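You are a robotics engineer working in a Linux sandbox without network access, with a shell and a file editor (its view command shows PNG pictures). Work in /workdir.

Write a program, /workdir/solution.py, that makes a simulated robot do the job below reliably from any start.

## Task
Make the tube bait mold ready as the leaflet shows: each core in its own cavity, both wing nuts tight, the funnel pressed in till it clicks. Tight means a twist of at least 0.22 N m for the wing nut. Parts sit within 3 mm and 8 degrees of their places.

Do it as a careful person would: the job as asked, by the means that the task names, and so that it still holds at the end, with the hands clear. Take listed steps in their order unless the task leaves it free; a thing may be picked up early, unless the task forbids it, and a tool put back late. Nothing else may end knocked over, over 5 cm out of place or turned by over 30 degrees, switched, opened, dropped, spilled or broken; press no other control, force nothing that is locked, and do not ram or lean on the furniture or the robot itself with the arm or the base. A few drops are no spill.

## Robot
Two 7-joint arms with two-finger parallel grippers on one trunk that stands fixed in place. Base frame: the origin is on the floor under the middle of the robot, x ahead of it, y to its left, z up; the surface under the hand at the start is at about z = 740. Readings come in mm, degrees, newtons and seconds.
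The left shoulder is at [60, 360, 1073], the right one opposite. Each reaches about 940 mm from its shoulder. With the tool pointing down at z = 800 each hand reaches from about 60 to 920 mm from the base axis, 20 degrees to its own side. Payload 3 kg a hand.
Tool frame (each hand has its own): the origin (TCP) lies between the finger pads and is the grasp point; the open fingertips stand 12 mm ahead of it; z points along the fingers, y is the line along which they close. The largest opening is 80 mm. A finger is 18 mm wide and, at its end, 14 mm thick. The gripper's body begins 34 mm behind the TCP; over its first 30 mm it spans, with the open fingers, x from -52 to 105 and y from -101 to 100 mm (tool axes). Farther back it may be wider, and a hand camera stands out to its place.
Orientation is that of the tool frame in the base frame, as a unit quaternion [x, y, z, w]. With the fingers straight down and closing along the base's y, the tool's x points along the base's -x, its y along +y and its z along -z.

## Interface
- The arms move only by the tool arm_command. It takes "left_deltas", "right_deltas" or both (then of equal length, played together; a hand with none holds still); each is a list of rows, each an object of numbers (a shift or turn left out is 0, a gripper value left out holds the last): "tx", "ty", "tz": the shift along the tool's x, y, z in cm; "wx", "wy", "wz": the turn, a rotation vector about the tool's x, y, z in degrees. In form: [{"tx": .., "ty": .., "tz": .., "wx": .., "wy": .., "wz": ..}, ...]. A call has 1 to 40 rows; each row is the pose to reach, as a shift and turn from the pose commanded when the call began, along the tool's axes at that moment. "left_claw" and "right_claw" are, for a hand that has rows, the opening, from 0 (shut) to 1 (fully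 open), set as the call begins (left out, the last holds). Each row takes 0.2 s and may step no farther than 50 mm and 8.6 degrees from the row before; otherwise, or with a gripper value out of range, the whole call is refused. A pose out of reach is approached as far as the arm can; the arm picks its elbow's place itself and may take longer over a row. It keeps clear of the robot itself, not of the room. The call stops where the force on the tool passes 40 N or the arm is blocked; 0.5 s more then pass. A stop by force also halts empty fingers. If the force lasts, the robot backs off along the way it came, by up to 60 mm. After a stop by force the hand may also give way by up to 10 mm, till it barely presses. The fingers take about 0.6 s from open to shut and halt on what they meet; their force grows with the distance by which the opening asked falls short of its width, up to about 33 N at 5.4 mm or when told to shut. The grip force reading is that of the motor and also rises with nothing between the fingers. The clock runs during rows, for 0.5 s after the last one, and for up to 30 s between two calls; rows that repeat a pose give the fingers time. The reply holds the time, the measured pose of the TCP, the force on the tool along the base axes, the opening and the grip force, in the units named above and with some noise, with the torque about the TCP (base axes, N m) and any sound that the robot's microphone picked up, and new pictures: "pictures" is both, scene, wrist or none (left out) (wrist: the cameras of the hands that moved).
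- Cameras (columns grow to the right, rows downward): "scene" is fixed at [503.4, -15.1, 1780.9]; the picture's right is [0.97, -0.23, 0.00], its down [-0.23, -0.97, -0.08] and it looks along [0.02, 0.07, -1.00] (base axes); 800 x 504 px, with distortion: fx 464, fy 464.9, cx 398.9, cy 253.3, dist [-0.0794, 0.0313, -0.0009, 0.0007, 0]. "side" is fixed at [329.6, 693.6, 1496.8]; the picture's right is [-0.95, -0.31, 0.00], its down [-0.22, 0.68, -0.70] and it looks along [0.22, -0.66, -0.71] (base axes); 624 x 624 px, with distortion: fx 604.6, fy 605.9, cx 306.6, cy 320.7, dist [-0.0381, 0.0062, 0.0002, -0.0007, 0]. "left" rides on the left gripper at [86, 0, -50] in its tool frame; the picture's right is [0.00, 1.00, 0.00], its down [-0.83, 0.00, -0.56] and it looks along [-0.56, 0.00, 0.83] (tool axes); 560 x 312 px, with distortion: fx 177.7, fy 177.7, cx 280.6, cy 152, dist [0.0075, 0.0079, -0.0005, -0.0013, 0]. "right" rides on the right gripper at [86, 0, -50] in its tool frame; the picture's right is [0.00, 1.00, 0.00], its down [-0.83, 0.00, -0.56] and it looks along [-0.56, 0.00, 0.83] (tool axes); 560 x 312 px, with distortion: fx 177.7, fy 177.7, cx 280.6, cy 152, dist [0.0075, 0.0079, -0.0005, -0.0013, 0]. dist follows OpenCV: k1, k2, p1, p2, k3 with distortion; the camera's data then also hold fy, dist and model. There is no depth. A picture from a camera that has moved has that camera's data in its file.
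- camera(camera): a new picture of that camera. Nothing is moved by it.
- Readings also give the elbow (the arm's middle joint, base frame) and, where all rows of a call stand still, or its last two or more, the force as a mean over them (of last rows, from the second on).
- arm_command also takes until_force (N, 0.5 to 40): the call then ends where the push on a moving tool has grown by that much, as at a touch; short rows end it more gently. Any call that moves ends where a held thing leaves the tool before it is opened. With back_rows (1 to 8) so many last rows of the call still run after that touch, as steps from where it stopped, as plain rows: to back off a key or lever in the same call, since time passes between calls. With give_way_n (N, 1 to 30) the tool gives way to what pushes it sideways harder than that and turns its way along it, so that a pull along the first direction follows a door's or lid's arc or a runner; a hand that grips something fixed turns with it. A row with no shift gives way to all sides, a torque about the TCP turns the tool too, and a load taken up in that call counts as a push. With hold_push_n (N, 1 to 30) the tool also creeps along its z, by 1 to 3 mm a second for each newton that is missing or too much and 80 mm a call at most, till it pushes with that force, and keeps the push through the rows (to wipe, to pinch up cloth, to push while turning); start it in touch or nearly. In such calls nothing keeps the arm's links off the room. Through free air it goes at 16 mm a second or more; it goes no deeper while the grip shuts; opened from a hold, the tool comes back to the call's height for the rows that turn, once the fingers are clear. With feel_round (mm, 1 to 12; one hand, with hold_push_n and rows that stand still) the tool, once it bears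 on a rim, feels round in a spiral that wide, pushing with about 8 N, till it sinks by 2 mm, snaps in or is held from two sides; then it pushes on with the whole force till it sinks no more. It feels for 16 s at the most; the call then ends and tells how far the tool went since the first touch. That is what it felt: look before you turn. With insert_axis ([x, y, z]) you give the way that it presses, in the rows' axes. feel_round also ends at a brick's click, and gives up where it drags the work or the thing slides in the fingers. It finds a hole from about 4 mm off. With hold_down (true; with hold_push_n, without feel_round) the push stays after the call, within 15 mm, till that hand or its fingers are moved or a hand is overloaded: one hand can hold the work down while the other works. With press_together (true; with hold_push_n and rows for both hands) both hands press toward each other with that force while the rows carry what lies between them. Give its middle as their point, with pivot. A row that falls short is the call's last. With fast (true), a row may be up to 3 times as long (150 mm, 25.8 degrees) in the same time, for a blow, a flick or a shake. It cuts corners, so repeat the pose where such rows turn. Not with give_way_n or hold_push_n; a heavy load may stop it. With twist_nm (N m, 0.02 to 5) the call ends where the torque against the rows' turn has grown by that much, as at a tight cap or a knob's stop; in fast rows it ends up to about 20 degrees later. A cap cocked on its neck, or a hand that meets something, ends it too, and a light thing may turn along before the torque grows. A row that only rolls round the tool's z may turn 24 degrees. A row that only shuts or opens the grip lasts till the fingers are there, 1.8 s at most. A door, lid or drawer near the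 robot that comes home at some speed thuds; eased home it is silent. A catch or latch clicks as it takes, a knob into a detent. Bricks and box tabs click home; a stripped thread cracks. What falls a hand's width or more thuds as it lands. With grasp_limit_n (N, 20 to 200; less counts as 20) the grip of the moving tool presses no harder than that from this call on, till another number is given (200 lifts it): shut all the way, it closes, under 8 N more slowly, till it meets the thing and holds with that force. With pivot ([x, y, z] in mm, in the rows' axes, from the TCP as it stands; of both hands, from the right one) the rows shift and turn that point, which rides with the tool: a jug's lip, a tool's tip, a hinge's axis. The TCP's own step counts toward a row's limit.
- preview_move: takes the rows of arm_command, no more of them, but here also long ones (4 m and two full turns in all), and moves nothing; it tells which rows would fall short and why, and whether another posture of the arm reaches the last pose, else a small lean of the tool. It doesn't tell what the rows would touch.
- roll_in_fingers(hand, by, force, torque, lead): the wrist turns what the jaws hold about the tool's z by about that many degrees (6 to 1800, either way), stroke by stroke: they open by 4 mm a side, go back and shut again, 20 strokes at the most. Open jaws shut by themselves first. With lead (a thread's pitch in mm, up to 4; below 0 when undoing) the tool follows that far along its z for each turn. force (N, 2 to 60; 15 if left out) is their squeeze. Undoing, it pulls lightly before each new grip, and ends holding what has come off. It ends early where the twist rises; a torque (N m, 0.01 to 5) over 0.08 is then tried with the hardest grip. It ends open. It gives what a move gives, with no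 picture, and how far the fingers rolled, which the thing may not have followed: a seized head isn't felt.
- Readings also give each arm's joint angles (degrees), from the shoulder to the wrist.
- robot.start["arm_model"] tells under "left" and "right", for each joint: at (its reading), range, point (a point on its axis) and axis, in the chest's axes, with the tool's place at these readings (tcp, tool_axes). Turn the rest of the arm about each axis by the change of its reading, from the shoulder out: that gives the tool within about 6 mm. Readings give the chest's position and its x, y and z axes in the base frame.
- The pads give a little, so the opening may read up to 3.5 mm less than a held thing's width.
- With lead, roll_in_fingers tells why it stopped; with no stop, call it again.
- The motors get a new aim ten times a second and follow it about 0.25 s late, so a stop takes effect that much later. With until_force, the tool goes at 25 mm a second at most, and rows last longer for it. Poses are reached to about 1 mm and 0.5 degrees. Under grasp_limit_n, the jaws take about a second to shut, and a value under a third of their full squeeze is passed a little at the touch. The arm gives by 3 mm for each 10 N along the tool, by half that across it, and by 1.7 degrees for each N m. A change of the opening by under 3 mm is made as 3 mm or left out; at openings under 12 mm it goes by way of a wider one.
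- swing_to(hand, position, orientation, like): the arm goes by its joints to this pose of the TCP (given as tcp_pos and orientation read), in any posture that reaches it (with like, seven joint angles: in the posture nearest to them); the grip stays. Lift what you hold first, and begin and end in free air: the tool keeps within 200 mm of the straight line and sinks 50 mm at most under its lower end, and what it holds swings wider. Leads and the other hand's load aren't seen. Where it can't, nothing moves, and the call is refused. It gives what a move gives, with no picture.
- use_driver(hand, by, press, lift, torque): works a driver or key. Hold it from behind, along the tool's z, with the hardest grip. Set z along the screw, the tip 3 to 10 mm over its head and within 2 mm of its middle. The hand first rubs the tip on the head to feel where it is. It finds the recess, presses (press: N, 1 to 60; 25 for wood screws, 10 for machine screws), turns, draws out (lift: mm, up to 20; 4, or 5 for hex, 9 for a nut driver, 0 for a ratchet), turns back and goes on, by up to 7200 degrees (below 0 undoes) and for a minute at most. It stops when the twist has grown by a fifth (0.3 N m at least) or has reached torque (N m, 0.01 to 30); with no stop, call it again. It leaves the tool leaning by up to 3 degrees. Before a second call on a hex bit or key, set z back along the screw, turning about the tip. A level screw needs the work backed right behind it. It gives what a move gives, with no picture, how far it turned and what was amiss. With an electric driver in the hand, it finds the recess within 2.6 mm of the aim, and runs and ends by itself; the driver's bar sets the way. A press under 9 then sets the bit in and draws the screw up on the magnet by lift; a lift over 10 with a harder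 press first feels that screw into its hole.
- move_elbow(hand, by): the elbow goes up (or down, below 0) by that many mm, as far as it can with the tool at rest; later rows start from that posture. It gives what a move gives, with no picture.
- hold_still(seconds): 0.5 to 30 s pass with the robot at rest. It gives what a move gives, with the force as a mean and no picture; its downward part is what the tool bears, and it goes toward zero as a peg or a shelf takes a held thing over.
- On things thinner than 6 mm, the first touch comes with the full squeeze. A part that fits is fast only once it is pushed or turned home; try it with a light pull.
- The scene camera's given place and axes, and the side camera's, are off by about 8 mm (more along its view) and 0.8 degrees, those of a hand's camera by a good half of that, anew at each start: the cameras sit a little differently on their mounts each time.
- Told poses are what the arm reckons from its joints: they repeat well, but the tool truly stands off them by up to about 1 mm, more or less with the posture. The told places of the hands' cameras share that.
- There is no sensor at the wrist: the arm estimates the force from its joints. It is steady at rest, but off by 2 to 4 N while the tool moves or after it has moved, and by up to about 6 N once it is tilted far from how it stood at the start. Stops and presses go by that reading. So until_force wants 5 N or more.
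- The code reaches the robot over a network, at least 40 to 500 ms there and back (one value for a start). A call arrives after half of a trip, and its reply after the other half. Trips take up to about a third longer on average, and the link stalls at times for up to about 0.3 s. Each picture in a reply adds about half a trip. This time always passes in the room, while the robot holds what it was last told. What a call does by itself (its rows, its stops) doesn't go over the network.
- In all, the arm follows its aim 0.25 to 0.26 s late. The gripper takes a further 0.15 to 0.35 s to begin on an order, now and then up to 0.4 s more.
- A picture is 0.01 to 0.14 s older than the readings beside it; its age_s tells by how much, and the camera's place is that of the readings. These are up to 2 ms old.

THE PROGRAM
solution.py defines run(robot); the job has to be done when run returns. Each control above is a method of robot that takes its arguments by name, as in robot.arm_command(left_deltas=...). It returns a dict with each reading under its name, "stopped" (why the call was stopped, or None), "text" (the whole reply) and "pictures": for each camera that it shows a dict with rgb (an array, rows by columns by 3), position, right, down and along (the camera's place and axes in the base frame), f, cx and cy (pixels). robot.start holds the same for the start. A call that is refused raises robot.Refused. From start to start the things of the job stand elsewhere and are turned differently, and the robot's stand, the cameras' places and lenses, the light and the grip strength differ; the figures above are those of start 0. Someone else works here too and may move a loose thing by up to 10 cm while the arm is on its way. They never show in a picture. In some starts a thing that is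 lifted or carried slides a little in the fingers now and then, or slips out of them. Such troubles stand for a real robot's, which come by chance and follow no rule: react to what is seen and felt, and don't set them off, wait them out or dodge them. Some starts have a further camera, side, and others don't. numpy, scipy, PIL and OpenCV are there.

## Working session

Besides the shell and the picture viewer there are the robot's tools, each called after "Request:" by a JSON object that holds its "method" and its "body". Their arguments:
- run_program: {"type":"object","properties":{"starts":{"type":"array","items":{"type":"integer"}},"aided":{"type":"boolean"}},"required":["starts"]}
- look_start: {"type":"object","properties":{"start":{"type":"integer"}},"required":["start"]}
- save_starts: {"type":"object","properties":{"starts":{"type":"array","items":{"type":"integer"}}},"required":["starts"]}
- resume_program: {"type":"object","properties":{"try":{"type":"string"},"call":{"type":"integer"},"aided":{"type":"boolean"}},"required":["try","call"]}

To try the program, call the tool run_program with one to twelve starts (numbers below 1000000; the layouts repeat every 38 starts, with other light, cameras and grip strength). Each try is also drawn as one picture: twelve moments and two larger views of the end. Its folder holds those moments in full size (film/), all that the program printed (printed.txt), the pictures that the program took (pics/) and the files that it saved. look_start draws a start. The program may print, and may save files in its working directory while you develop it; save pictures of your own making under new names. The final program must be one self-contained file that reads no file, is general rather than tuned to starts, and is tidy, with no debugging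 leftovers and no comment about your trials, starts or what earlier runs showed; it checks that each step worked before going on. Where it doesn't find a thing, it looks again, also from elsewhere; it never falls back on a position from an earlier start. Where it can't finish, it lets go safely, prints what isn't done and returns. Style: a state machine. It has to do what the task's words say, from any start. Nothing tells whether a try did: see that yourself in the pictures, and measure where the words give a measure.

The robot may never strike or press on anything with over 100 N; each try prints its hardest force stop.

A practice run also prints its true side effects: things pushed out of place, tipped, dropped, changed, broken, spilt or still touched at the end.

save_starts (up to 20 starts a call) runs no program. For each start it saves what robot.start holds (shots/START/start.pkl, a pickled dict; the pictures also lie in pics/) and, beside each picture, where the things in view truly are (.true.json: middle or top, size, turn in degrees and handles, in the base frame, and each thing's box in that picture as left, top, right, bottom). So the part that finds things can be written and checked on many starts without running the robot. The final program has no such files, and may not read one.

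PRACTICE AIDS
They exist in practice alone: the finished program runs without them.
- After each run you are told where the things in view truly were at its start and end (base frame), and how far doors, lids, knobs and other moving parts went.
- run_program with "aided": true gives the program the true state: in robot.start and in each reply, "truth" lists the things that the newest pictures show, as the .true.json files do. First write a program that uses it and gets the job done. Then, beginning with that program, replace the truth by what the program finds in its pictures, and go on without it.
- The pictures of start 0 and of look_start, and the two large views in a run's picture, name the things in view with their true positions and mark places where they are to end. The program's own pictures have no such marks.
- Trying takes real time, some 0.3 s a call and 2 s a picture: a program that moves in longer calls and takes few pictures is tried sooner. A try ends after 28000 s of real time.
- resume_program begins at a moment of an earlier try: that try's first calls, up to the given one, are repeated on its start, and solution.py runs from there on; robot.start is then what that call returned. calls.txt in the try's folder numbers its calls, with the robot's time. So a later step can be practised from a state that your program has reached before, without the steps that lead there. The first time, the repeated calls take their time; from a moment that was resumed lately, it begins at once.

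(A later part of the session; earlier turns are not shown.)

Request:
{"method": "run_program", "body": {"starts": [332,333,334,335,336,337]}}

```text
start 332: the program ran to its end; ended at 1735 s after 688 calls; force stops 0; side effects: none; picture: runs/041_start332/film.png
truly, at the start (base frame, mm): mold core middle [629.0, 335.0, 751.0], turned -173.0 degrees; mold core middle [712.0, 201.0, 751.0], turned -173.0 degrees; mold core middle [467.0, 130.0, 751.0], turned 129.0 degrees; mold core middle [607.0, 261.0, 751.0], turned 0.0 degrees; dowel pin middle [762.0, -42.0, 753.0], turned 135.0 degrees; dowel pin middle [453.0, -167.0, 753.0], turned -79.0 degrees; upper mold half middle [505.0, -403.0, 763.0], turned 9.0 degrees; wing nut middle [575.0, -142.0, 748.0], turned 101.0 degrees; wing nut middle [586.0, -267.0, 748.0], turned -47.0 degrees; sprue funnel middle [728.0, -374.0, 751.0], turned 14.0 degrees; pin rack middle [715.0, -230.0, 748.0], turned -90.0 degrees
truly, at the end (base frame, mm): mold core middle [601.0, 72.0, 771.0], turned -91.0 degrees; mold core middle [603.0, 44.0, 771.0], turned -91.0 degrees; mold core middle [606.0, 16.0, 771.0], turned -90.0 degrees; mold core middle [608.0, -12.0, 771.0], turned -91.0 degrees; dowel pin middle [650.0, 98.0, 770.0], turned 120.0 degrees; dowel pin middle [650.0, -38.0, 770.0], turned 161.0 degrees; upper mold half middle [620.0, 30.0, 791.0], turned -90.0 degrees; wing nut middle [614.0, 98.0, 795.0], turned 165.0 degrees; wing nut middle [614.0, -38.0, 795.0], turned -2.0 degrees; sprue funnel middle [654.0, 30.0, 791.0], turned -180.0 degrees
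green core: it is no longer where it was
The mold is ready.

start 333: the program ran to its end; ended at 3258 s after 1191 calls; force stops 0; side effects: none; picture: runs/041_start333/film.png
truly, at the start (base frame, mm): mold core middle [563.0, 56.0, 751.0], turned 153.0 degrees; mold core middle [572.0, 122.0, 751.0], turned -134.0 degrees; mold core middle [585.0, 374.0, 751.0], turned 138.0 degrees; mold core middle [634.0, 225.0, 751.0], turned -4.0 degrees; dowel pin middle [759.0, -39.0, 753.0], turned -116.0 degrees; dowel pin middle [790.0, 107.0, 753.0], turned -157.0 degrees; upper mold half middle [572.0, -273.0, 763.0], turned -164.0 degrees; wing nut middle [518.0, -73.0, 748.0], turned 51.0 degrees; wing nut middle [616.0, -456.0, 748.0], turned 73.0 degrees; sprue funnel middle [700.0, -323.0, 751.0], turned 107.0 degrees; pin rack middle [765.0, -280.0, 748.0], turned -90.0 degrees
truly, at the end (base frame, mm): mold core middle [651.0, 22.0, 771.0], turned -90.0 degrees; mold core middle [653.0, -6.0, 771.0], turned -91.0 degrees; mold core middle [656.0, -34.0, 771.0], turned -89.0 degrees; mold core middle [659.0, -63.0, 771.0], turned -91.0 degrees; dowel pin middle [700.0, 48.0, 770.0], turned -128.0 degrees; dowel pin middle [700.0, -88.0, 770.0], turned -172.0 degrees; upper mold half middle [670.0, -21.0, 791.0], turned -90.0 degrees; wing nut middle [664.0, 48.0, 795.0], turned -26.0 degrees; wing nut middle [664.0, -88.0, 795.0], turned 152.0 degrees; sprue funnel middle [704.0, -21.0, 791.0], turned 179.0 degrees
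yellow core: it has slipped
yellow core: it has slipped
yellow core: it has slipped
yellow core: it has slipped
green core: it has slipped
blue core: it has slipped
first dowel pin: it has slipped
second wing nut: it has slipped
The mold is ready.

start 334: the program ran to its end; ended at 1359 s after 544 calls; force stops 0; side effects: none; picture: runs/041_start334/film.png
truly, at the start (base frame, mm): mold core middle [786.0, 47.0, 751.0], turned -33.0 degrees; mold core middle [549.0, 336.0, 751.0], turned -100.0 degrees; mold core middle [503.0, 270.0, 751.0], turned 144.0 degrees; mold core middle [723.0, 304.0, 751.0], turned -42.0 degrees; dowel pin middle [631.0, 227.0, 753.0], turned 105.0 degrees; dowel pin middle [744.0, 38.0, 753.0], turned 6.0 degrees; upper mold half middle [620.0, -256.0, 763.0], turned -96.0 degrees; wing nut middle [442.0, 218.0, 748.0], turned -160.0 degrees; wing nut middle [437.0, -127.0, 748.0], turned 111.0 degrees; sprue funnel middle [482.0, -273.0, 751.0], turned 160.0 degrees; pin rack middle [715.0, -180.0, 748.0], turned -90.0 degrees; mold leaflet middle [931.0, 178.0, 873.0], turned -87.0 degrees
truly, at the end (base frame, mm): mold core middle [601.0, 122.0, 771.0], turned -91.0 degrees; mold core middle [603.0, 94.0, 771.0], turned -90.0 degrees; mold core middle [606.0, 66.0, 771.0], turned -90.0 degrees; mold core middle [608.0, 38.0, 771.0], turned -90.0 degrees; dowel pin middle [650.0, 148.0, 770.0], turned -165.0 degrees; dowel pin middle [650.0, 12.0, 770.0], turned -126.0 degrees; upper mold half middle [620.0, 81.0, 791.0], turned -90.0 degrees; wing nut middle [614.0, 148.0, 795.0], turned 170.0 degrees; wing nut middle [614.0, 12.0, 795.0], turned -20.0 degrees; sprue funnel middle [654.0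, 81.0, 791.0], turned -165.0 degrees
The mold is ready.

start 335: the program ran to its end; ended at 1709 s after 633 calls; force stops 0; side effects: none; picture: runs/041_start335/film.png
truly, at the start (base frame, mm): mold core middle [709.0, 4.0, 751.0], turned -115.0 degrees; mold core middle [591.0, 358.0, 751.0], turned 43.0 degrees; mold core middle [600.0, 98.0, 751.0], turned -137.0 degrees; mold core middle [521.0, 175.0, 751.0], turned 57.0 degrees; dowel pin middle [416.0, 45.0, 753.0], turned 152.0 degrees; dowel pin middle [472.0, -289.0, 753.0], turned 118.0 degrees; upper mold half middle [577.0, -244.0, 763.0], turned -66.0 degrees; wing nut middle [437.0, -145.0, 748.0], turned 153.0 degrees; wing nut middle [781.0, -106.0, 748.0], turned 36.0 degrees; sprue funnel middle [692.0, -153.0, 751.0], turned 5.0 degrees; pin rack middle [715.0, -280.0, 748.0], turned -90.0 degrees
truly, at the end (base frame, mm): mold core middle [601.0, 22.0, 771.0], turned -90.0 degrees; mold core middle [604.0, -6.0, 771.0], turned -91.0 degrees; mold core middle [606.0, -34.0, 771.0], turned -90.0 degrees; mold core middle [608.0, -62.0, 771.0], turned -90.0 degrees; dowel pin middle [650.0, 48.0, 770.0], turned -132.0 degrees; dowel pin middle [650.0, -87.0, 770.0], turned 102.0 degrees; upper mold half middle [620.0, -20.0, 791.0], turned -90.0 degrees; wing nut middle [614.0, -88.0, 795.0], turned -28.0 degrees; wing nut middle [614.0, 48.0, 795.0], turned -24.0 degrees; sprue funnel middle [654.0, -20.0, 791.0], turned -163.0 degrees
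second wing nut: it has slipped
The mold is ready.

start 336: the program ran to its end; ended at 1459 s after 548 calls; force stops 0; side effects: none; picture: runs/041_start336/film.png
truly, at the start (base frame, mm): mold core middle [506.0, 39.0, 751.0], turned 38.0 degrees; mold core middle [573.0, 306.0, 751.0], turned -159.0 degrees; mold core middle [758.0, 333.0, 751.0], turned -91.0 degrees; mold core middle [657.0, 359.0, 751.0], turned -109.0 degrees; dowel pin middle [571.0, -222.0, 753.0], turned 42.0 degrees; dowel pin middle [583.0, 71.0, 753.0], turned -49.0 degrees; upper mold half middle [802.0, 89.0, 763.0], turned 99.0 degrees; wing nut middle [555.0, -97.0, 748.0], turned 151.0 degrees; wing nut middle [495.0, -47.0, 748.0], turned -95.0 degrees; sprue funnel middle [450.0, -158.0, 751.0], turned 150.0 degrees; pin rack middle [765.0, -180.0, 748.0], turned -90.0 degrees
truly, at the end (base frame, mm): mold core middle [651.0, 122.0, 771.0], turned -90.0 degrees; mold core middle [653.0, 94.0, 771.0], turned -90.0 degrees; mold core middle [656.0, 66.0, 771.0], turned -90.0 degrees; mold core middle [658.0, 38.0, 771.0], turned -90.0 degrees; dowel pin middle [700.0, 13.0, 770.0], turned 102.0 degrees; dowel pin middle [700.0, 148.0, 770.0], turned -18.0 degrees; upper mold half middle [671.0, 81.0, 791.0], turned -90.0 degrees; wing nut middle [664.0, 12.0, 795.0], turned 170.0 degrees; wing nut middle [664.0, 148.0, 795.0], turned 166.0 degrees; sprue funnel middle [705.0, 81.0, 791.0], turned -165.0 degrees
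The mold is ready.

start 337: the program ran to its end; ended at 1425 s after 592 calls; force stops 0; side effects: none; picture: runs/041_start337/film.png
truly, at the start (base frame, mm): mold core middle [522.0, 308.0, 751.0], turned -113.0 degrees; mold core middle [521.0, 414.0, 751.0], turned -8.0 degrees; mold core middle [609.0, 229.0, 751.0], turned -61.0 degrees; mold core middle [465.0, 21.0, 751.0], turned 157.0 degrees; dowel pin middle [679.0, -299.0, 753.0], turned -86.0 degrees; dowel pin middle [468.0, -84.0, 753.0], turned -76.0 degrees; upper mold half middle [563.0, -157.0, 763.0], turned -105.0 degrees; wing nut middle [447.0, 247.0, 748.0], turned 23.0 degrees; wing nut middle [398.0, -19.0, 748.0], turned 83.0 degrees; sprue funnel middle [723.0, -38.0, 751.0], turned 64.0 degrees; pin rack middle [665.0, -180.0, 748.0], turned -90.0 degrees; mold leaflet middle [890.0, 130.0, 873.0], turned -86.0 degrees
truly, at the end (base frame, mm): mold core middle [551.0, 122.0, 771.0], turned -91.0 degrees; mold core middle [553.0, 94.0, 771.0], turned -90.0 degrees; mold core middle [556.0, 66.0, 771.0], turned -91.0 degrees; mold core middle [558.0, 38.0, 771.0], turned -90.0 degrees; dowel pin middle [600.0, 12.0, 770.0], turned 45.0 degrees; dowel pin middle [600.0, 148.0, 770.0], turned 149.0 degrees; upper mold half middle [571.0, 80.0, 791.0], turned -90.0 degrees; wing nut middle [564.0, 148.0, 795.0], turned 158.0 degrees; wing nut middle [564.0, 12.0, 795.0], turned 149.0 degrees; sprue funnel middle [605.0, 80.0, 791.0], turned 18.0 degrees
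second wing nut: it has slipped
The mold is ready.
```

```bash
cd /workdir && ls runs/040_start328 && cat runs/040_start328/printed.txt | tail -20 && tail -90 runs/040_start328/calls.txt | cut -c1-220
```

```text
calls.txt
film
film.png
pics
printed.txt
solution.py
first wing nut: it is not where it was seen
funnel: it does not go in
The mold is ready.
624 1569.1 s arm_command
625 1571.7 s arm_command
626 1573.8 s arm_command
627 1575.1 s arm_command
628 1578.4 s arm_command
629 1581.5 s arm_command
630 1582.8 s arm_command
631 1587.5 s arm_command
632 1588.9 s arm_command
633 1592.4 s arm_command
634 1597.7 s arm_command
635 1599.0 s arm_command
636 1603.2 s arm_command
637 1604.9 s arm_command
638 1606.3 s move_elbow
639 1611.8 s arm_command
640 1615.9 s arm_command
641 1617.6 s arm_command
642 1619.7 s arm_command
643 1621.7 s arm_command
644 1627.4 s arm_command
645 1629.5 s arm_command
646 1635.3 s arm_command
647 1637.0 s arm_command
648 1638.3 s arm_command
649 1643.0 s arm_command
650 1644.3 s arm_command
651 1646.6 s move_elbow
652 1648.3 s arm_command
653 1654.0 s arm_command
654 1655.5 s arm_command
655 1656.8 s arm_command
656 1661.0 s arm_command
657 1663.4 s arm_command
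658 1665.3 s arm_command
659 1671.0 s arm_command
660 1676.5 s arm_command
661 1677.8 s arm_command
662 1679.2 s arm_command
663 1682.1 s arm_command
664 1699.6 s arm_command
665 1701.3 s arm_command
666 1702.4 s arm_command
667 1703.6 s arm_command
668 1705.2 s arm_command
669 1708.0 s arm_command
670 1721.5 s arm_command
671 1723.5 s arm_command
672 1724.8 s arm_command
673 1726.3 s move_elbow
674 1732.0 s arm_command
675 1736.3 s arm_command
676 1740.7 s arm_command
677 1742.2 s arm_command
678 1744.3 s arm_command
679 1746.3 s arm_command
680 1749.3 s arm_command
681 1750.7 s arm_command
682 1752.5 s move_elbow
683 1757.0 s arm_command
684 1758.3 s arm_command
685 1760.7 s arm_command
686 1766.2 s arm_command
687 1767.5 s arm_command
688 1771.6 s arm_command
689 1773.3 s arm_command
690 1775.2 s move_elbow
691 1781.0 s arm_command
692 1785.5 s arm_command
693 1786.8 s arm_command
694 1788.3 s arm_command
695 1792.6 s arm_command
696 1798.4 s arm_command
697 1800.1 s arm_command
698 1802.2 s arm_command
699 1803.5 s arm_command
700 1805.5 s arm_command
701 1808.6 s arm_command
702 1810.1 s arm_command
703 1815.6 s arm_command
704 1816.9 s arm_command
705 1819.1 s arm_command
706 1821.1 s arm_command
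707 1825.0 s arm_command
708 1826.2 s arm_command
709 1830.9 s arm_command
710 1832.2 s arm_command
711 1838.1 s arm_command
712 1839.3 s arm_command
713 1841.0 s swing_to
```

View /workdir/runs/040_start328/film.png

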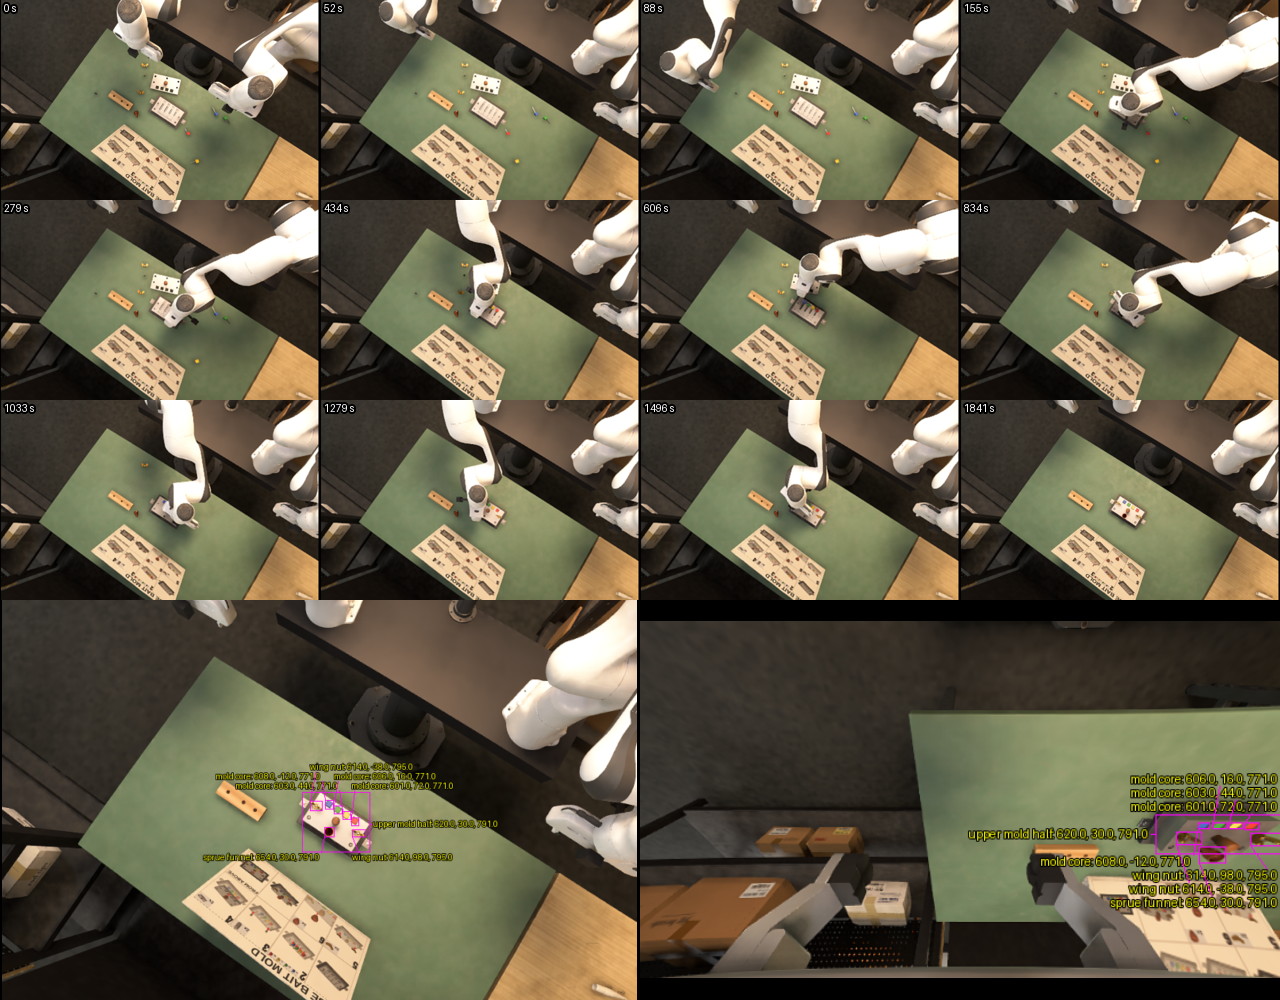

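```bash
cd /workdir && cmp solution.py dev/final_037.py && echo same; R="runs/03[789]_* runs/04[01]_*"; ls -d $R | wc -l; for d in $R; do cmp -s $d/solution.py solution.py || echo "differs $d"; done; echo ready: $(grep -l "The mold is ready" $(for d in $R; do echo $d/printed.txt; done) | wc -l); echo slipped: $(grep -l "slipped" $(for d in $R; do echo $d/printed.txt; done) | wc -l); cat $(for d in $R; do echo $d/printed.txt; done) | sed 's/^[^:]*: //' | sort | uniq -c | sort -rn; for d in $R; do grep -H -v -e slipped -e "is ready" $d/printed.txt; done; grep -n -i -E "open\(|pickle|imwrite|savez|truth|debug|TODO|start [0-9]|trial|layout" solution.py
```

```text
same
38
ready: 38
slipped: 21
     53 it has slipped
     38 The mold is ready.
     11 it is not where it was seen
      3 it is no longer where it was
      2 the fingers did not get hold of it as planned
      1 it does not sit in its place
      1 it does not go in
runs/037_start300/printed.txt:first wing nut: it is not where it was seen
runs/037_start303/printed.txt:first wing nut: the fingers did not get hold of it as planned
runs/037_start303/printed.txt:second wing nut: it is not where it was seen
runs/037_start306/printed.txt:yellow core: it is no longer where it was
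runs/037_start324/printed.txt:first wing nut: it is not where it was seen
runs/038_start307/printed.txt:red core: it is not where it was seen
runs/038_start308/printed.txt:upper half: it is not where it was seen
runs/038_start313/printed.txt:yellow core: it is not where it was seen
runs/039_start317/printed.txt:funnel: it does not sit in its place
runs/039_start318/printed.txt:upper half: it is not where it was seen
runs/039_start319/printed.txt:first wing nut: the fingers did not get hold of it as planned
runs/039_start321/printed.txt:red core: it is not where it was seen
runs/040_start325/printed.txt:upper half: it is not where it was seen
runs/040_start326/printed.txt:red core: it is no longer where it was
runs/040_start328/printed.txt:first wing nut: it is not where it was seen
runs/040_start328/printed.txt:funnel: it does not go in
runs/040_start331/printed.txt:second wing nut: it is not where it was seen
runs/041_start332/printed.txt:green core: it is no longer where it was
```

```bash
cd /workdir && sed -n 1,560p solution.py
```

```text
"""Makes the tube bait mold ready: cores, dowel pins, upper half, wing nuts, funnel.

Lengths are in mm and angles in degrees. A pose is a 4 x 4 matrix in the base frame.
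"""
import copy
import itertools
import math
from dataclasses import dataclass, replace
from enum import Enum, auto
from functools import cached_property, lru_cache

import cv2
import numpy as np
from scipy.spatial import ConvexHull
from scipy.spatial.transform import Rotation

TABLE = 740.0
X, Y, Z = np.eye(3)


# ---------------------------------------------------------------- geometry

def unit(v):
    return v / np.maximum(np.linalg.norm(v, axis=-1, keepdims=True), 1e-9)


def wrap(angle):
    return (angle + 180) % 360 - 180


def turn(vector):
    """Rotation matrices of rotation vectors."""
    vector = np.array(vector, float)
    matrices = Rotation.from_rotvec(vector.reshape(-1, 3), degrees=True).as_matrix()
    return matrices.reshape(vector.shape + (3,))


def turn_vector(matrix):
    """Rotation vectors of rotation matrices."""
    vectors = Rotation.from_matrix(np.array(matrix).reshape(-1, 3, 3)).as_rotvec(degrees=True)
    return vectors.reshape(matrix.shape[:-1])


def pose(position=(0, 0, 0), axes=np.eye(3)):
    position, axes = np.asarray(position, float), np.asarray(axes, float)
    result = np.zeros(np.broadcast_shapes(position.shape[:-1], axes.shape[:-2]) + (4, 4))
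    result[..., :3, :3], result[..., :3, 3], result[..., 3, 3] = axes, position, 1
    return result


def flat_pose(x, y, z, yaw):
    return pose((x, y, z), turn(yaw * Z))


def raised(where, height):
    return pose(np.multiply.outer(height, Z)) @ where


def inverse(where):
    return np.linalg.inv(where)


def carry(where, points):
    """Points given in a frame, as seen from outside it."""
    return points @ np.swapaxes(where[..., :3, :3], -1, -2) + where[..., None, :3, 3]


def spot(where, point):
    return where[..., :3, :3] @ np.asarray(point, float) + where[..., :3, 3]


def angle_between(a, b):
    return np.degrees(np.arccos(np.clip(np.sum(unit(a) * unit(b), -1), -1, 1)))


def heading(where):
    return np.degrees(np.arctan2(where[..., 1, 0], where[..., 0, 0]))


def spins(count):
    """Evenly spaced turns about z."""
    return pose(axes=turn(np.outer(np.arange(count) * 360 / count, Z)))


def grid(*axes):
    return np.stack(np.meshgrid(*axes, indexing='ij'), -1).reshape(-1, len(axes)).astype(float)


# ---------------------------------------------------------------- shapes

def box(xs, ys, zs):
    return grid(xs, ys, zs)


def circle(x, y, z, radius, sides=24):
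    angles = np.arange(sides) * 2 * np.pi / sides
    return np.column_stack([x + radius * np.cos(angles), y + radius * np.sin(angles), np.full(sides, z)])


def square(x, y, z, side):
    return np.array([(x, y, z)]) + side / 2 * np.array([(-1, -1, 0), (1, -1, 0), (1, 1, 0), (-1, 1, 0)])


def lathe(profile, x=0, y=0):
    """The corners of a turned body from its (radius, height) pairs."""
    return np.vstack([circle(x, y, z, radius) for radius, z in profile])


class Shape:
    """A thing as convex solids, each (corners, paint), with the rims of holes in level faces."""

    def __init__(self, solids, rims=(), step=1.5):
        self.solids = [(corners[ConvexHull(corners).vertices], paint) for corners, paint in solids]
        self.corners, self.rims = np.vstack([corners for corners, _ in self.solids]), list(rims)
        self.planes = []
        edges = []
        for index, (corners, _) in enumerate(self.solids):
            hull = ConvexHull(corners)
            self.planes.append(np.unique(hull.equations.round(4), axis=0))
            normals = hull.equations[:, :3]
            for face, k in itertools.product(range(len(normals)), range(3)):
                other = hull.neighbors[face, k]
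                if other > face and normals[face] @ normals[other] < 0.9999:
                    start, end = corners[np.delete(hull.simplices[face], k)]
                    edges.append((start, end, normals[face], normals[other], index))
        for rim in rims:
            edges += [(start, end, Z, Z, -1) for start, end in zip(rim, np.roll(rim, 1, 0))]
        samples = []
        for start, end, left, right, index in edges:
            count = max(1, round(np.linalg.norm(end - start) / step))
            samples += [(start + (end - start) * (k + 0.5) / count, (end - start) / count, left, right, index)
                        for k in range(count)]
        self.points, self.spans, self.lefts, self.rights, self.owners = map(np.array, zip(*samples))
        self.sharp = (np.sum(self.lefts * self.rights, 1) < 0.7) | (self.owners < 0)
        self.paints = np.array([paint for _, paint in self.solids] + [''])[self.owners]

    def above(self, level):
        """What shows of it when it is sunk so deep."""
        return Shape([(np.maximum(corners, (-np.inf, -np.inf, level)), paint)
                      for corners, paint in self.solids if corners[:, 2].max() > level + 1], self.rims, 1)

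    def outline(self, eye):
        """The edge points that an eye in this shape's frame sees, and which of them bound a solid."""
        rays = eye - self.points
        left, right = np.sum(self.lefts * rays, 1) > 0, np.sum(self.rights * rays, 1) > 0
        seen = np.flatnonzero((left != right) | (left & self.sharp))
        for index, planes in enumerate(self.planes):
            start = self.points[seen] @ planes[:, :3].T + planes[:, 3] + 0.2
            rate = rays[seen] @ planes[:, :3].T
            crossing = -start / np.where(np.abs(rate) < 1e-9, 1e-9, rate)
            enters = np.where(rate < -1e-9, crossing, 0).max(1).clip(0)
            leaves = np.where(rate < -1e-9, 1, crossing).min(1)
            seen = seen[(enters >= leaves) | (self.owners[seen] == index)]
        return seen, (left != right)[seen]


# ---------------------------------------------------------------- the things of the job

PLATE = 28.0
LID_TOP = PLATE + 16
POCKETS = [(u, -30.9) for u in (-42, -14, 14, 42)]
DOWELS = [(-68, 30), (68, 30)]
STUDS = [(-68, -6), (68, -6)]
SPRUE = (0, 34)


def lid_parts(foot):
    knob = lathe([(8, 16), (11, 30), (11, 41), (9.5, 44.5), (6.5, 46)]) + foot * Z
    top = foot + 16
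    rims = [circle(*hole, top, 5.3) for hole in DOWELS] + [circle(*hole, top, 4.4) for hole in STUDS]
    rims += [circle(*SPRUE, top, 5)] + [square(*pocket, top, 17.6) for pocket in POCKETS]
    return knob, rims


def lid_shape():
    knob, rims = lid_parts(0)
    return Shape([(box((-80, 80), (-45, 45), (0, 16)), ''), (knob, 'knob')], rims, 2.5)


def mold_shape(closed):
    top = LID_TOP if closed else PLATE
    solids = [(box((-80, 80), (-45, 45), (12, top)), ''), (box((-94, 94), (-57, 57), (0, 12)), '')]
    solids += [(lathe([(3.8, top), (3.8, 55.2)], *stud), '') for stud in STUDS]
    for side in (1, -1):
        lug, bolt = box((94 * side, 116 * side), (-12, 12), (0, 3)), lathe([(4.5, 3), (4.5, 5.5)], 106 * side)
        solids += [(lug, ''), (bolt, '')]
    if closed:
        knob, rims = lid_parts(PLATE)
        return Shape(solids + [(knob, 'knob')], rims, 2.5)
    rims = [circle(*hole, PLATE, 5.1) for hole in DOWELS] + [square(*pocket, PLATE, 16.6) for pocket in POCKETS]
    return Shape(solids, rims + [box((-45, 45), (31.4, 36.6), (PLATE,))[[0, 1, 3, 2]]], 2.5)


def core_shape(paint, length, radius):
    rod = lathe([(radius, 7.7), (radius, length - 10), (1, length - 8)])[:, [0, 2, 1]] + 8 * Z
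    return Shape([(box((-7.7, 7.7), (-7.7, 7.7), (0, 22.7)), paint), (rod, '')])


def nut_shape():
    outline = (7.5, 0.5), (20, 12), (19.2, 20), (16.8, 22), (11, 21.8), (5.5, 11.3)
    wing = np.array([(x, y, z) for x, z in outline for y in (-2.1, 2.1)])
    return Shape([(lathe([(7.9, 0), (7.9, 12)]), 'brass'), (wing, 'brass'), (wing * (-1, 1, 1), 'brass')], step=1)


PIN_SHAPE = Shape([(lathe([(3.8, 0), (4.6, 0.7), (4.9, 2), (4.9, 23.7), (4.6, 25), (3.8, 25.7)]), 'odd')],
                  [circle(0, 0, 25.7, 4.1)])
FUNNEL_SHAPE = Shape([(lathe([(3.2, 0), (3.5, 10)]), 'copper'), (lathe([(8, 10), (12.6, 25), (12.9, 34)]), 'copper')])
RACK_SHAPE = Shape([(box((-75, 75), (-22, 22), (0, 16)), 'wood')], step=4)
LEAFLET_SHAPE = Shape([(np.array([(x, y + back, z) for x in (-210, 210) for y, z in ((0, 0), (134, 265))
                                  for back in (0, 1)]), 'paper')], step=8)
PADS_SHAPE = Shape([(box((-8.5, 8.8), (side * 40, side * 49.1), (-5.2, 9.9)), '') for side in (1, -1)], step=1)

GAPE = 14.0
ON_PAD = (0, 5.5), (0, 8), (2.5, 7), (-2.5, 7), (4, 8), (-4, 8), (5.5, 9.5), (-5.5, 9.5)


@dataclass(frozen=True)
class Rest:
    """A way to lie on a level surface.

    tip is the turn from upright, period the yaw after which it looks the same, moves how often it
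    has to be turned over before it can be seated, and roll how far it may rock about its own axis.
    """
    tip: tuple
    period: float
    moves: int = 0
    roll: float = 0


@dataclass(frozen=True)
class Grip:
    """A line along which the fingers may close on a thing, and up to what lean that serves to seat it."""
    heading: float
    height: float
    width: float
    seats_up_to: float = -1
    cost: float = 0


@dataclass(eq=False)
class Grasp:
    """The tool's pose in the thing's frame."""
    tool: np.ndarray
    width: float
    cost: float
    seats: bool = False
    loose: bool = False


@dataclass(eq=False)
class Kind:
    """A sort of thing. Its frame has z up as it sits in the mold, and its foot at the origin.

    middle is the height of a point in its body, symmetry the number of turns about z that leave it
    the same, settles the tilt from which it falls back to rest, and plain the quality of a match
    from which on it is taken to be there.
    """
    name: str
    shape: Shape
    paint: str
    middle: float
    rests: list
    grips: list = ()
    symmetry: int = 1
    settles: float = 0
    plain: float = 0.42

    def resting(self, rest, x, y, z, yaw):
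        """Its pose with the middle over (x, y) on a surface at height z."""
        tipped = pose(axes=turn(rest.tip)) @ pose(-self.middle * Z)
        return flat_pose(x, y, z - carry(tipped, self.shape.corners)[:, 2].min(), yaw) @ tipped

    def centre(self, where):
        return spot(where, self.middle * Z)

    @cached_property
    def radius(self):
        return np.linalg.norm(self.shape.corners - self.middle * Z, axis=1).max()

    @cached_property
    def blob(self):
        """The paint by which it stands out, and the middle of what has that paint."""
        corners = np.vstack([corners for corners, paint in self.shape.solids if paint])
        return max(paint for _, paint in self.shape.solids), (corners.min(0) + corners.max(0)) / 2

    @cached_property
    def attitudes(self):
        """Turns that cover, some 20 degrees apart, all the ways in which it may lie or lean."""
        tilts = range(0, {LID: 41, PIN: 101}.get(self, 181), 20)
        tips = [tilt * spin[:3, 0] for tilt in tilts
                for spin in spins(max(1, round(18 * math.sin(math.radians(tilt)))))]
        return [turn(tip) @ turn(yaw * Z) for tip in tips for yaw in np.arange(0, 360 / self.symmetry, 20)]

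    @cached_property
    def skin(self):
        return box_faces(self.shape.corners.min(0), self.shape.corners.max(0), 12)

    @cached_property
    def twins(self):
        turns = spins(self.symmetry)
        return np.vstack([turns, pose(2 * self.middle * Z, turn(180 * X)) @ turns]) if self is PIN else turns

    @cached_property
    def grasps(self):
        """Every grasp by one of its grips that meets it nowhere else."""
        found, sides = [], (1,) if self.symmetry % 2 == 0 else (1, -1)
        for grip, side, lean, (x, z) in itertools.product(self.grips, sides, range(-175, 181, 5), ON_PAD):
            closing = side * turn(grip.heading * Z)[:, 0]
            pointing = turn(lean * closing) @ -Z
            axes = np.column_stack([np.cross(closing, pointing), closing, pointing])
            tool = pose(grip.height * Z - axes @ (x, 0, z), axes)
            px, py, pz = carry(inverse(tool), self.shape.points).T
            if not np.any((np.abs(px) < 10.5) & (np.abs(py) > grip.width / 2 + 1) & (pz < 13.3) | (pz < -31)):
                cost = ((z - ON_PAD[0][1]) / 4) ** 2
                seats = abs(lean) <= grip.seats_up_to and (not cost or abs(lean) > 30)
                found.append(Grasp(tool, grip.width, grip.cost + cost, seats))
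        return found

    def loose_grasps(self, where):
        """Grasps from all round. They only serve to shift the thing, as it may turn in the closing fingers.

        Those cost least in which the pads meet it well inside their edges, at places that face each other,
        and nearly as in one of its grips.
        """
        found, middle, points = [], self.centre(where), carry(where, self.shape.points)
        levels = np.unique(np.maximum(middle[2] - (11, 8, 5, 2), points[:, 2].min() + 1.2))
        aside, level = grid(range(-15, 16, 3), levels - middle[2]).T
        lines = [(grip.width, (where @ self.twins)[:, :3, :3] @ turn(grip.heading * Z)[:, 0]) for grip in self.grips]
        for yaw, pitch in grid(range(0, 360, 10), (-32, -24, -12, 0, 12, 24, 32, 38, 42, 46)):
            axes = tool_axes(yaw, pitch)
            tips = np.outer(aside, turn(yaw * Z)[:, 0]) + np.outer(level + 9 * abs(math.sin(math.radians(pitch))), Z)
            snug = [width for width, along in lines if np.abs(along @ axes[:, 1]).max() > 0.97]
            origins, local = tips @ axes - 12 * Z, (points - middle) @ axes
            inset = np.minimum(9 - np.abs(local[:, 0] - origins[:, [0]]), 12 - local[:, 2] + origins[:, [2]])
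            for origin, inside, near in zip(origins, inset > 2, inset > -2.5):
                if inside.sum() < 10 or local[:, 2].min() - origin[2] < -31:
                    continue
                met, low, high = local[inside], local[near, 1].min(), local[near, 1].max()
                ends = np.array([met[side * met[:, 1] > np.max(side * met[:, 1]) - 0.8].mean(0) for side in (-1, 1)])
                span = ends[1, 1] - ends[0, 1]
                skew = np.linalg.norm((ends[1] - ends[0])[::2]) / max(span, 1)
                off_middle = np.linalg.norm(ends.mean(0)[::2])
                off_pad = np.linalg.norm(np.clip(ends - origin, (-9, 0, 5), (9, 0, 12)) - 5 * Z, axis=1).max()
                cost = span / 50 + 5 * skew + max(high - low - span - 1, 0) / 1.5 + off_middle / 8 + off_pad / 8
                cost -= 1.3 * any(abs(span - width) < 2.5 for width in snug)
                if 7 < span and high - low < 50 and cost < 6:
                    tool = inverse(where) @ pose(middle + axes @ (origin + (low + high) / 2 * Y), axes)
                    found.append(Grasp(tool, 2 * round((high - low) / 2), cost, loose=True))
        return found


UPRIGHT = (0, 0, 0)
CORE_RESTS = [Rest(UPRIGHT, 360), Rest((0, 90, 0), 360, 1), Rest((0, -90, 0), 360, 1), Rest((90, 0, 0), 360, 1),
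              Rest((0, 180, 0), 360, 2)]
CORES = [Kind(f'{paint} core', core_shape(paint, length, radius), paint, 11.5, CORE_RESTS,
              [Grip(90, 19.7, 16, 25), Grip(0, 14, 16)], 1, 10, 0.56)
         for paint, length, radius in (('red', 40, 2), ('yellow', 45, 2.4), ('green', 50, 2.8), ('blue', 55, 3))]
PIN = Kind('dowel pin', PIN_SHAPE, 'odd', 12.85, [Rest(UPRIGHT, 0), Rest((90, 0, 0), 180, 1)],
           [Grip(0, 21, 10, 35)], 24, 8, 0.4)
LID = Kind('upper half', lid_shape(), 'grey', 8, [Rest(UPRIGHT, 360)],
           [Grip(0, 31, 22, 15), Grip(90, 31, 22, 15, 0.7), Grip(45, 31, 22, 15, 1), Grip(135, 31, 22, 15, 1)],
           plain=0.52)
NUT = Kind('wing nut', nut_shape(), 'brass', 10,
           [Rest(UPRIGHT, 180), Rest((90, 0, 0), 360, 1, 12), Rest((120, 0, 0), 360, 2), Rest((180, 0, 0), 180, 2)],
           [Grip(90, 8.5, 15, 0), Grip(0, 14.3, 39)], 2, 10, 0.35)
FUNNEL = Kind('funnel', FUNNEL_SHAPE, 'copper', 21,
              [Rest((73, 0, 0), 360), Rest(UPRIGHT, 0, -1), Rest((180, 0, 0), 0, 1)],
              [Grip(0, 27, 25.5, 40)], 24, 20, 0.5)
MOLD = Kind('lower half', mold_shape(False), 'grey', 14, [Rest(UPRIGHT, 360)])
CLOSED_MOLD = Kind('closed mold', mold_shape(True), 'grey', 14, [Rest(UPRIGHT, 360)])
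RACK = Kind('rack', RACK_SHAPE, 'wood', 8, [Rest(UPRIGHT, 180)])
LEAFLET = Kind('leaflet', LEAFLET_SHAPE, 'paper', 0, [Rest(UPRIGHT, 360)])

# Each paint is a stretch of tints, log(red / green) and log(blue / green) less the table's, and a width.
PAINTS = {
    'table': ((0, -0.05), (0.01, 0.11), 0.07),
    'grey': ((0.11, 0.28), (0.23, 0.1), 0.09),
    'red': ((0.7, 0.1), (1.5, -0.08), 0.2),
    'yellow': ((0.22, -0.75), (0.36, -2.2), 0.17),
    'green': ((-0.2, -0.12), (-0.9, -0.9), 0.13),
    'blue': ((-0.1, 0.52), (-0.35, 1.0), 0.18),
    'brass': ((0.22, -0.22), (0.45, -0.85), 0.17),
    'wood': ((0.32, 0), (0.47, -0.33), 0.09),
    'knob': ((0.38, 0.08), (0.6, -0.25), 0.1),
    'copper': ((0.58, -0.15), (0.9, -0.5), 0.2),
}


# ---------------------------------------------------------------- pictures

def finger_solids(opening):
    inner = opening / 2
    tip = box((-9, 9), (inner, inner + 14), (12,))
    root = box((-11, 11), (inner, inner + 28), (-40,))
    return [np.vstack([tip, root]) * (1, side, 1) for side in (1, -1)]


def sample(image, pixels):
    """Bilinear look-up at a two-dimensional array of pixels."""
    pixels = pixels.astype(np.float32)
    return cv2.remap(image, pixels[..., 0], pixels[..., 1], cv2.INTER_LINEAR)


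def tints(rgb):
    """log(red / green), log(blue / green) and log brightness."""
    logs = np.log(cv2.GaussianBlur(np.float32(rgb), (0, 0), 0.7) + 8)
    return np.dstack([logs[..., 0] - logs[..., 1], logs[..., 2] - logs[..., 1], logs.mean(2)])


class Camera:
    """What is known about one hand's camera."""

    def __init__(self, picture, tool):
        told = pose(picture['position'], np.column_stack([picture[k] for k in ('right', 'down', 'along')]))
        self.told_mount = inverse(tool) @ told
        self.mount_error = np.zeros(6)
        self.table_tint = np.zeros(3, np.float32)

    @property
    def mount(self):
        return self.told_mount @ pose(self.mount_error[:3], turn(self.mount_error[3:]))

    def learn_table(self, views):
        """Takes the greenest colour in the views as the table's."""
        colours = np.vstack([tints(view.rgb)[::3, ::3].reshape(-1, 3) for view in views])
        greenness = -(2 * colours[:, 0] + colours[:, 1])
        self.table_tint = np.median(colours[greenness > np.percentile(greenness, 95) - 0.2], 0)

    def learn_mount(self, views):
        """A first correction of the mount, from where the open fingers' pads show."""
        self.mount_error = np.zeros(6)
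        mean = dict(views[0].picture, rgb=np.mean([view.rgb for view in views], 0))
        pads = View(mean, self, pose(), None)
        shifts = grid(*[np.arange(-15, 15.1, 1.25)] * 3)
        shift = shifts[np.argmax(support(trace(PADS_SHAPE, pose(), pads), pads, shifts))]
        found = refine(PADS_SHAPE, pose(shift), [pads], (5, 5, 5, 0.01, 0.01, 0.01))
        self.mount_error[:3] = -found[:3, 3] @ self.told_mount[:3, :3]


class View:
    """A picture from a hand's camera."""

    def __init__(self, picture, camera, tool, opening):
        self.picture, self.camera, self.tool, self.opening = picture, camera, tool, opening
        self.rgb = picture['rgb']
        self.focus = np.array([picture['f'], picture.get('fy', picture['f'])])
        self.middle = np.array([picture['cx'], picture['cy']])
        self.distortion = picture.get('dist', np.zeros(5))
        self.fresh, self.earlier = np.float32(1), None

    @property
    def frame(self):
        return self.tool @ self.camera.mount

    def project(self, points):
        frame = self.frame
        local = (points - frame[:3, 3]) @ frame[:3, :3]
        x, y = (np.clip(local[..., k] / np.maximum(local[..., 2], 1), -3, 3) for k in (0, 1))
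        k1, k2, p1, p2, k3 = self.distortion
        r2 = x * x + y * y
        gain = 1 + r2 * (k1 + r2 * (k2 + r2 * k3))
        bent = [x * gain + 2 * p1 * x * y + p2 * (r2 + 2 * x * x), y * gain + p1 * (r2 + 2 * y * y) + 2 * p2 * x * y]
        return np.stack(bent, -1) * self.focus + self.middle

    def slopes(self, points):
        """Pixels of points, and how they move for each mm along the base axes."""
        pixels = self.project(points[:, None] + np.vstack([np.zeros(3), np.eye(3) * 0.1]))
        return pixels[:, 0], (pixels[:, 1:] - pixels[:, :1]) / 0.1

    def cover(self, solids):
        """The pixels that convex solids cover."""
        mask = np.zeros(self.rgb.shape[:2], np.uint8)
        for corners in solids:
            cv2.fillConvexPoly(mask, cv2.convexHull(np.round(self.project(corners) * 8).astype(np.int32)), 1, shift=3)
        return mask

    @cached_property
    def free(self):
        """1 where the hand itself is not in the way."""
        fingers = [] if self.opening is None else finger_solids(self.opening)
        hidden = self.cover([carry(self.tool, corners) for corners in fingers])
        if fingers:
            hidden[int(0.88 * len(hidden)):] = 1
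        hidden[0] = hidden[:, 0] = hidden[:, -1] = 1
        return 1 - cv2.dilate(hidden, np.ones((5, 5), np.uint8)).astype(np.float32)

    def without(self, solids):
        """This view with the pixels left out that solids cover."""
        other = copy.copy(self)
        other.free = self.free * (1 - cv2.dilate(self.cover(solids), np.ones((5, 5), np.uint8)))
        return other

    def besides(self, things):
        """This view with known things blanked, all but their broad grey faces, on which something else may lie."""
        known = np.zeros(self.rgb.shape[:2], np.uint8)
        for thing in things:
            shape, line = thing.kind.shape, trace(thing.kind.shape, thing.pose, self)
            parts = [corners for corners, paint in shape.solids if paint or np.ptp(corners, axis=0).max() < 60]
            known |= self.cover([carry(thing.pose, corners) for corners in parts + shape.rims])
            along = line.normals[:, ::-1] * (1, -1) * line.lengths[:, None] / 2
            cv2.polylines(known, np.int32(np.stack([line.pixels - along, line.pixels + along], 1).round()), False, 1)
        other = copy.copy(self)
        other.fresh = 1 - cv2.dilate(known, np.ones((3, 3), np.uint8)).astype(np.float32)
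        return other

    def ground(self):
        """The picture without its small things or, if there is an earlier one from here, without its new things."""
        if self.earlier is None:
            return cv2.medianBlur(self.rgb, 2 * int(np.clip(3000 / (self.frame[2, 3] - TABLE), 8, 30)) + 1)
        before = cv2.convertScaleAbs(self.earlier.rgb, alpha=np.median((self.rgb + 1.0) / (self.earlier.rgb + 1.0)))
        return np.clip(self.rgb, cv2.erode(before, None), cv2.dilate(before, None))

    def wiped(self, things):
        """This view as it would be without some small things."""
        solids = [solid for thing in things for solid in thing.solids]
        covered = cv2.dilate(self.cover(solids), np.ones((9, 9), np.uint8))
        picture = dict(self.picture, rgb=np.where(covered[..., None], self.ground(), self.rgb))
        return View(picture, self.camera, self.tool, self.opening)

    @lru_cache(12)
    def paint(self, name):
        """How much each pixel looks like a paint. 'odd' is whatever stands out from the ground."""
        if name == 'odd':
            apart = (tints(self.rgb) - tints(self.ground())) * np.float32((3, 2, 1))
            return 1 - 1 / (1 + np.einsum('ijk,ijk->ij', apart, apart) / 0.25 ** 2)
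        red, blue, light = cv2.split(tints(self.rgb) - self.camera.table_tint)
        if name == 'paper':
            return self.paint('grey') * np.clip(1 + 2.5 * light, 0, 1)
        (red_from, blue_from), (red_to, blue_to), width = PAINTS[name]
        red, blue, red_span, blue_span = red - red_from, blue - blue_from, red_to - red_from, blue_to - blue_from
        along = np.clip((red * red_span + blue * blue_span) / (red_span ** 2 + blue_span ** 2), 0, 1)
        return 1 / (1 + (((red - along * red_span) ** 2 + (blue - along * blue_span) ** 2) / width ** 2) ** 2)

    @lru_cache(5)
    def gradients(self):
        """Colour gradients along columns and rows, relative to the brightness there."""
        smooth = cv2.GaussianBlur(np.float32(self.rgb), (0, 0), 0.6)
        level = cv2.GaussianBlur(smooth.mean(2), (0, 0), 4)[..., None] + 25
        return [cv2.Scharr(smooth, -1, *order) / 32 / level for order in ((1, 0), (0, 1))]

    @lru_cache(8)
    def edges(self):
        """The edges' doubled direction at each pixel, as a vector that is 1 long for a clear edge."""
        gx, gy = self.gradients()
        field = cv2.GaussianBlur(np.dstack([(gx * gx - gy * gy).sum(2), (2 * gx * gy).sum(2)]), (0, 0), 0.5)
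        return field / (np.linalg.norm(field, axis=2, keepdims=True) + 0.05 ** 2) * (self.free * self.fresh)[..., None]


@dataclass
class Trace:
    """The outline that a shape would show in a view."""
    points: np.ndarray
    pixels: np.ndarray
    slopes: np.ndarray
    normals: np.ndarray
    lengths: np.ndarray
    bounding: np.ndarray
    paints: np.ndarray
```

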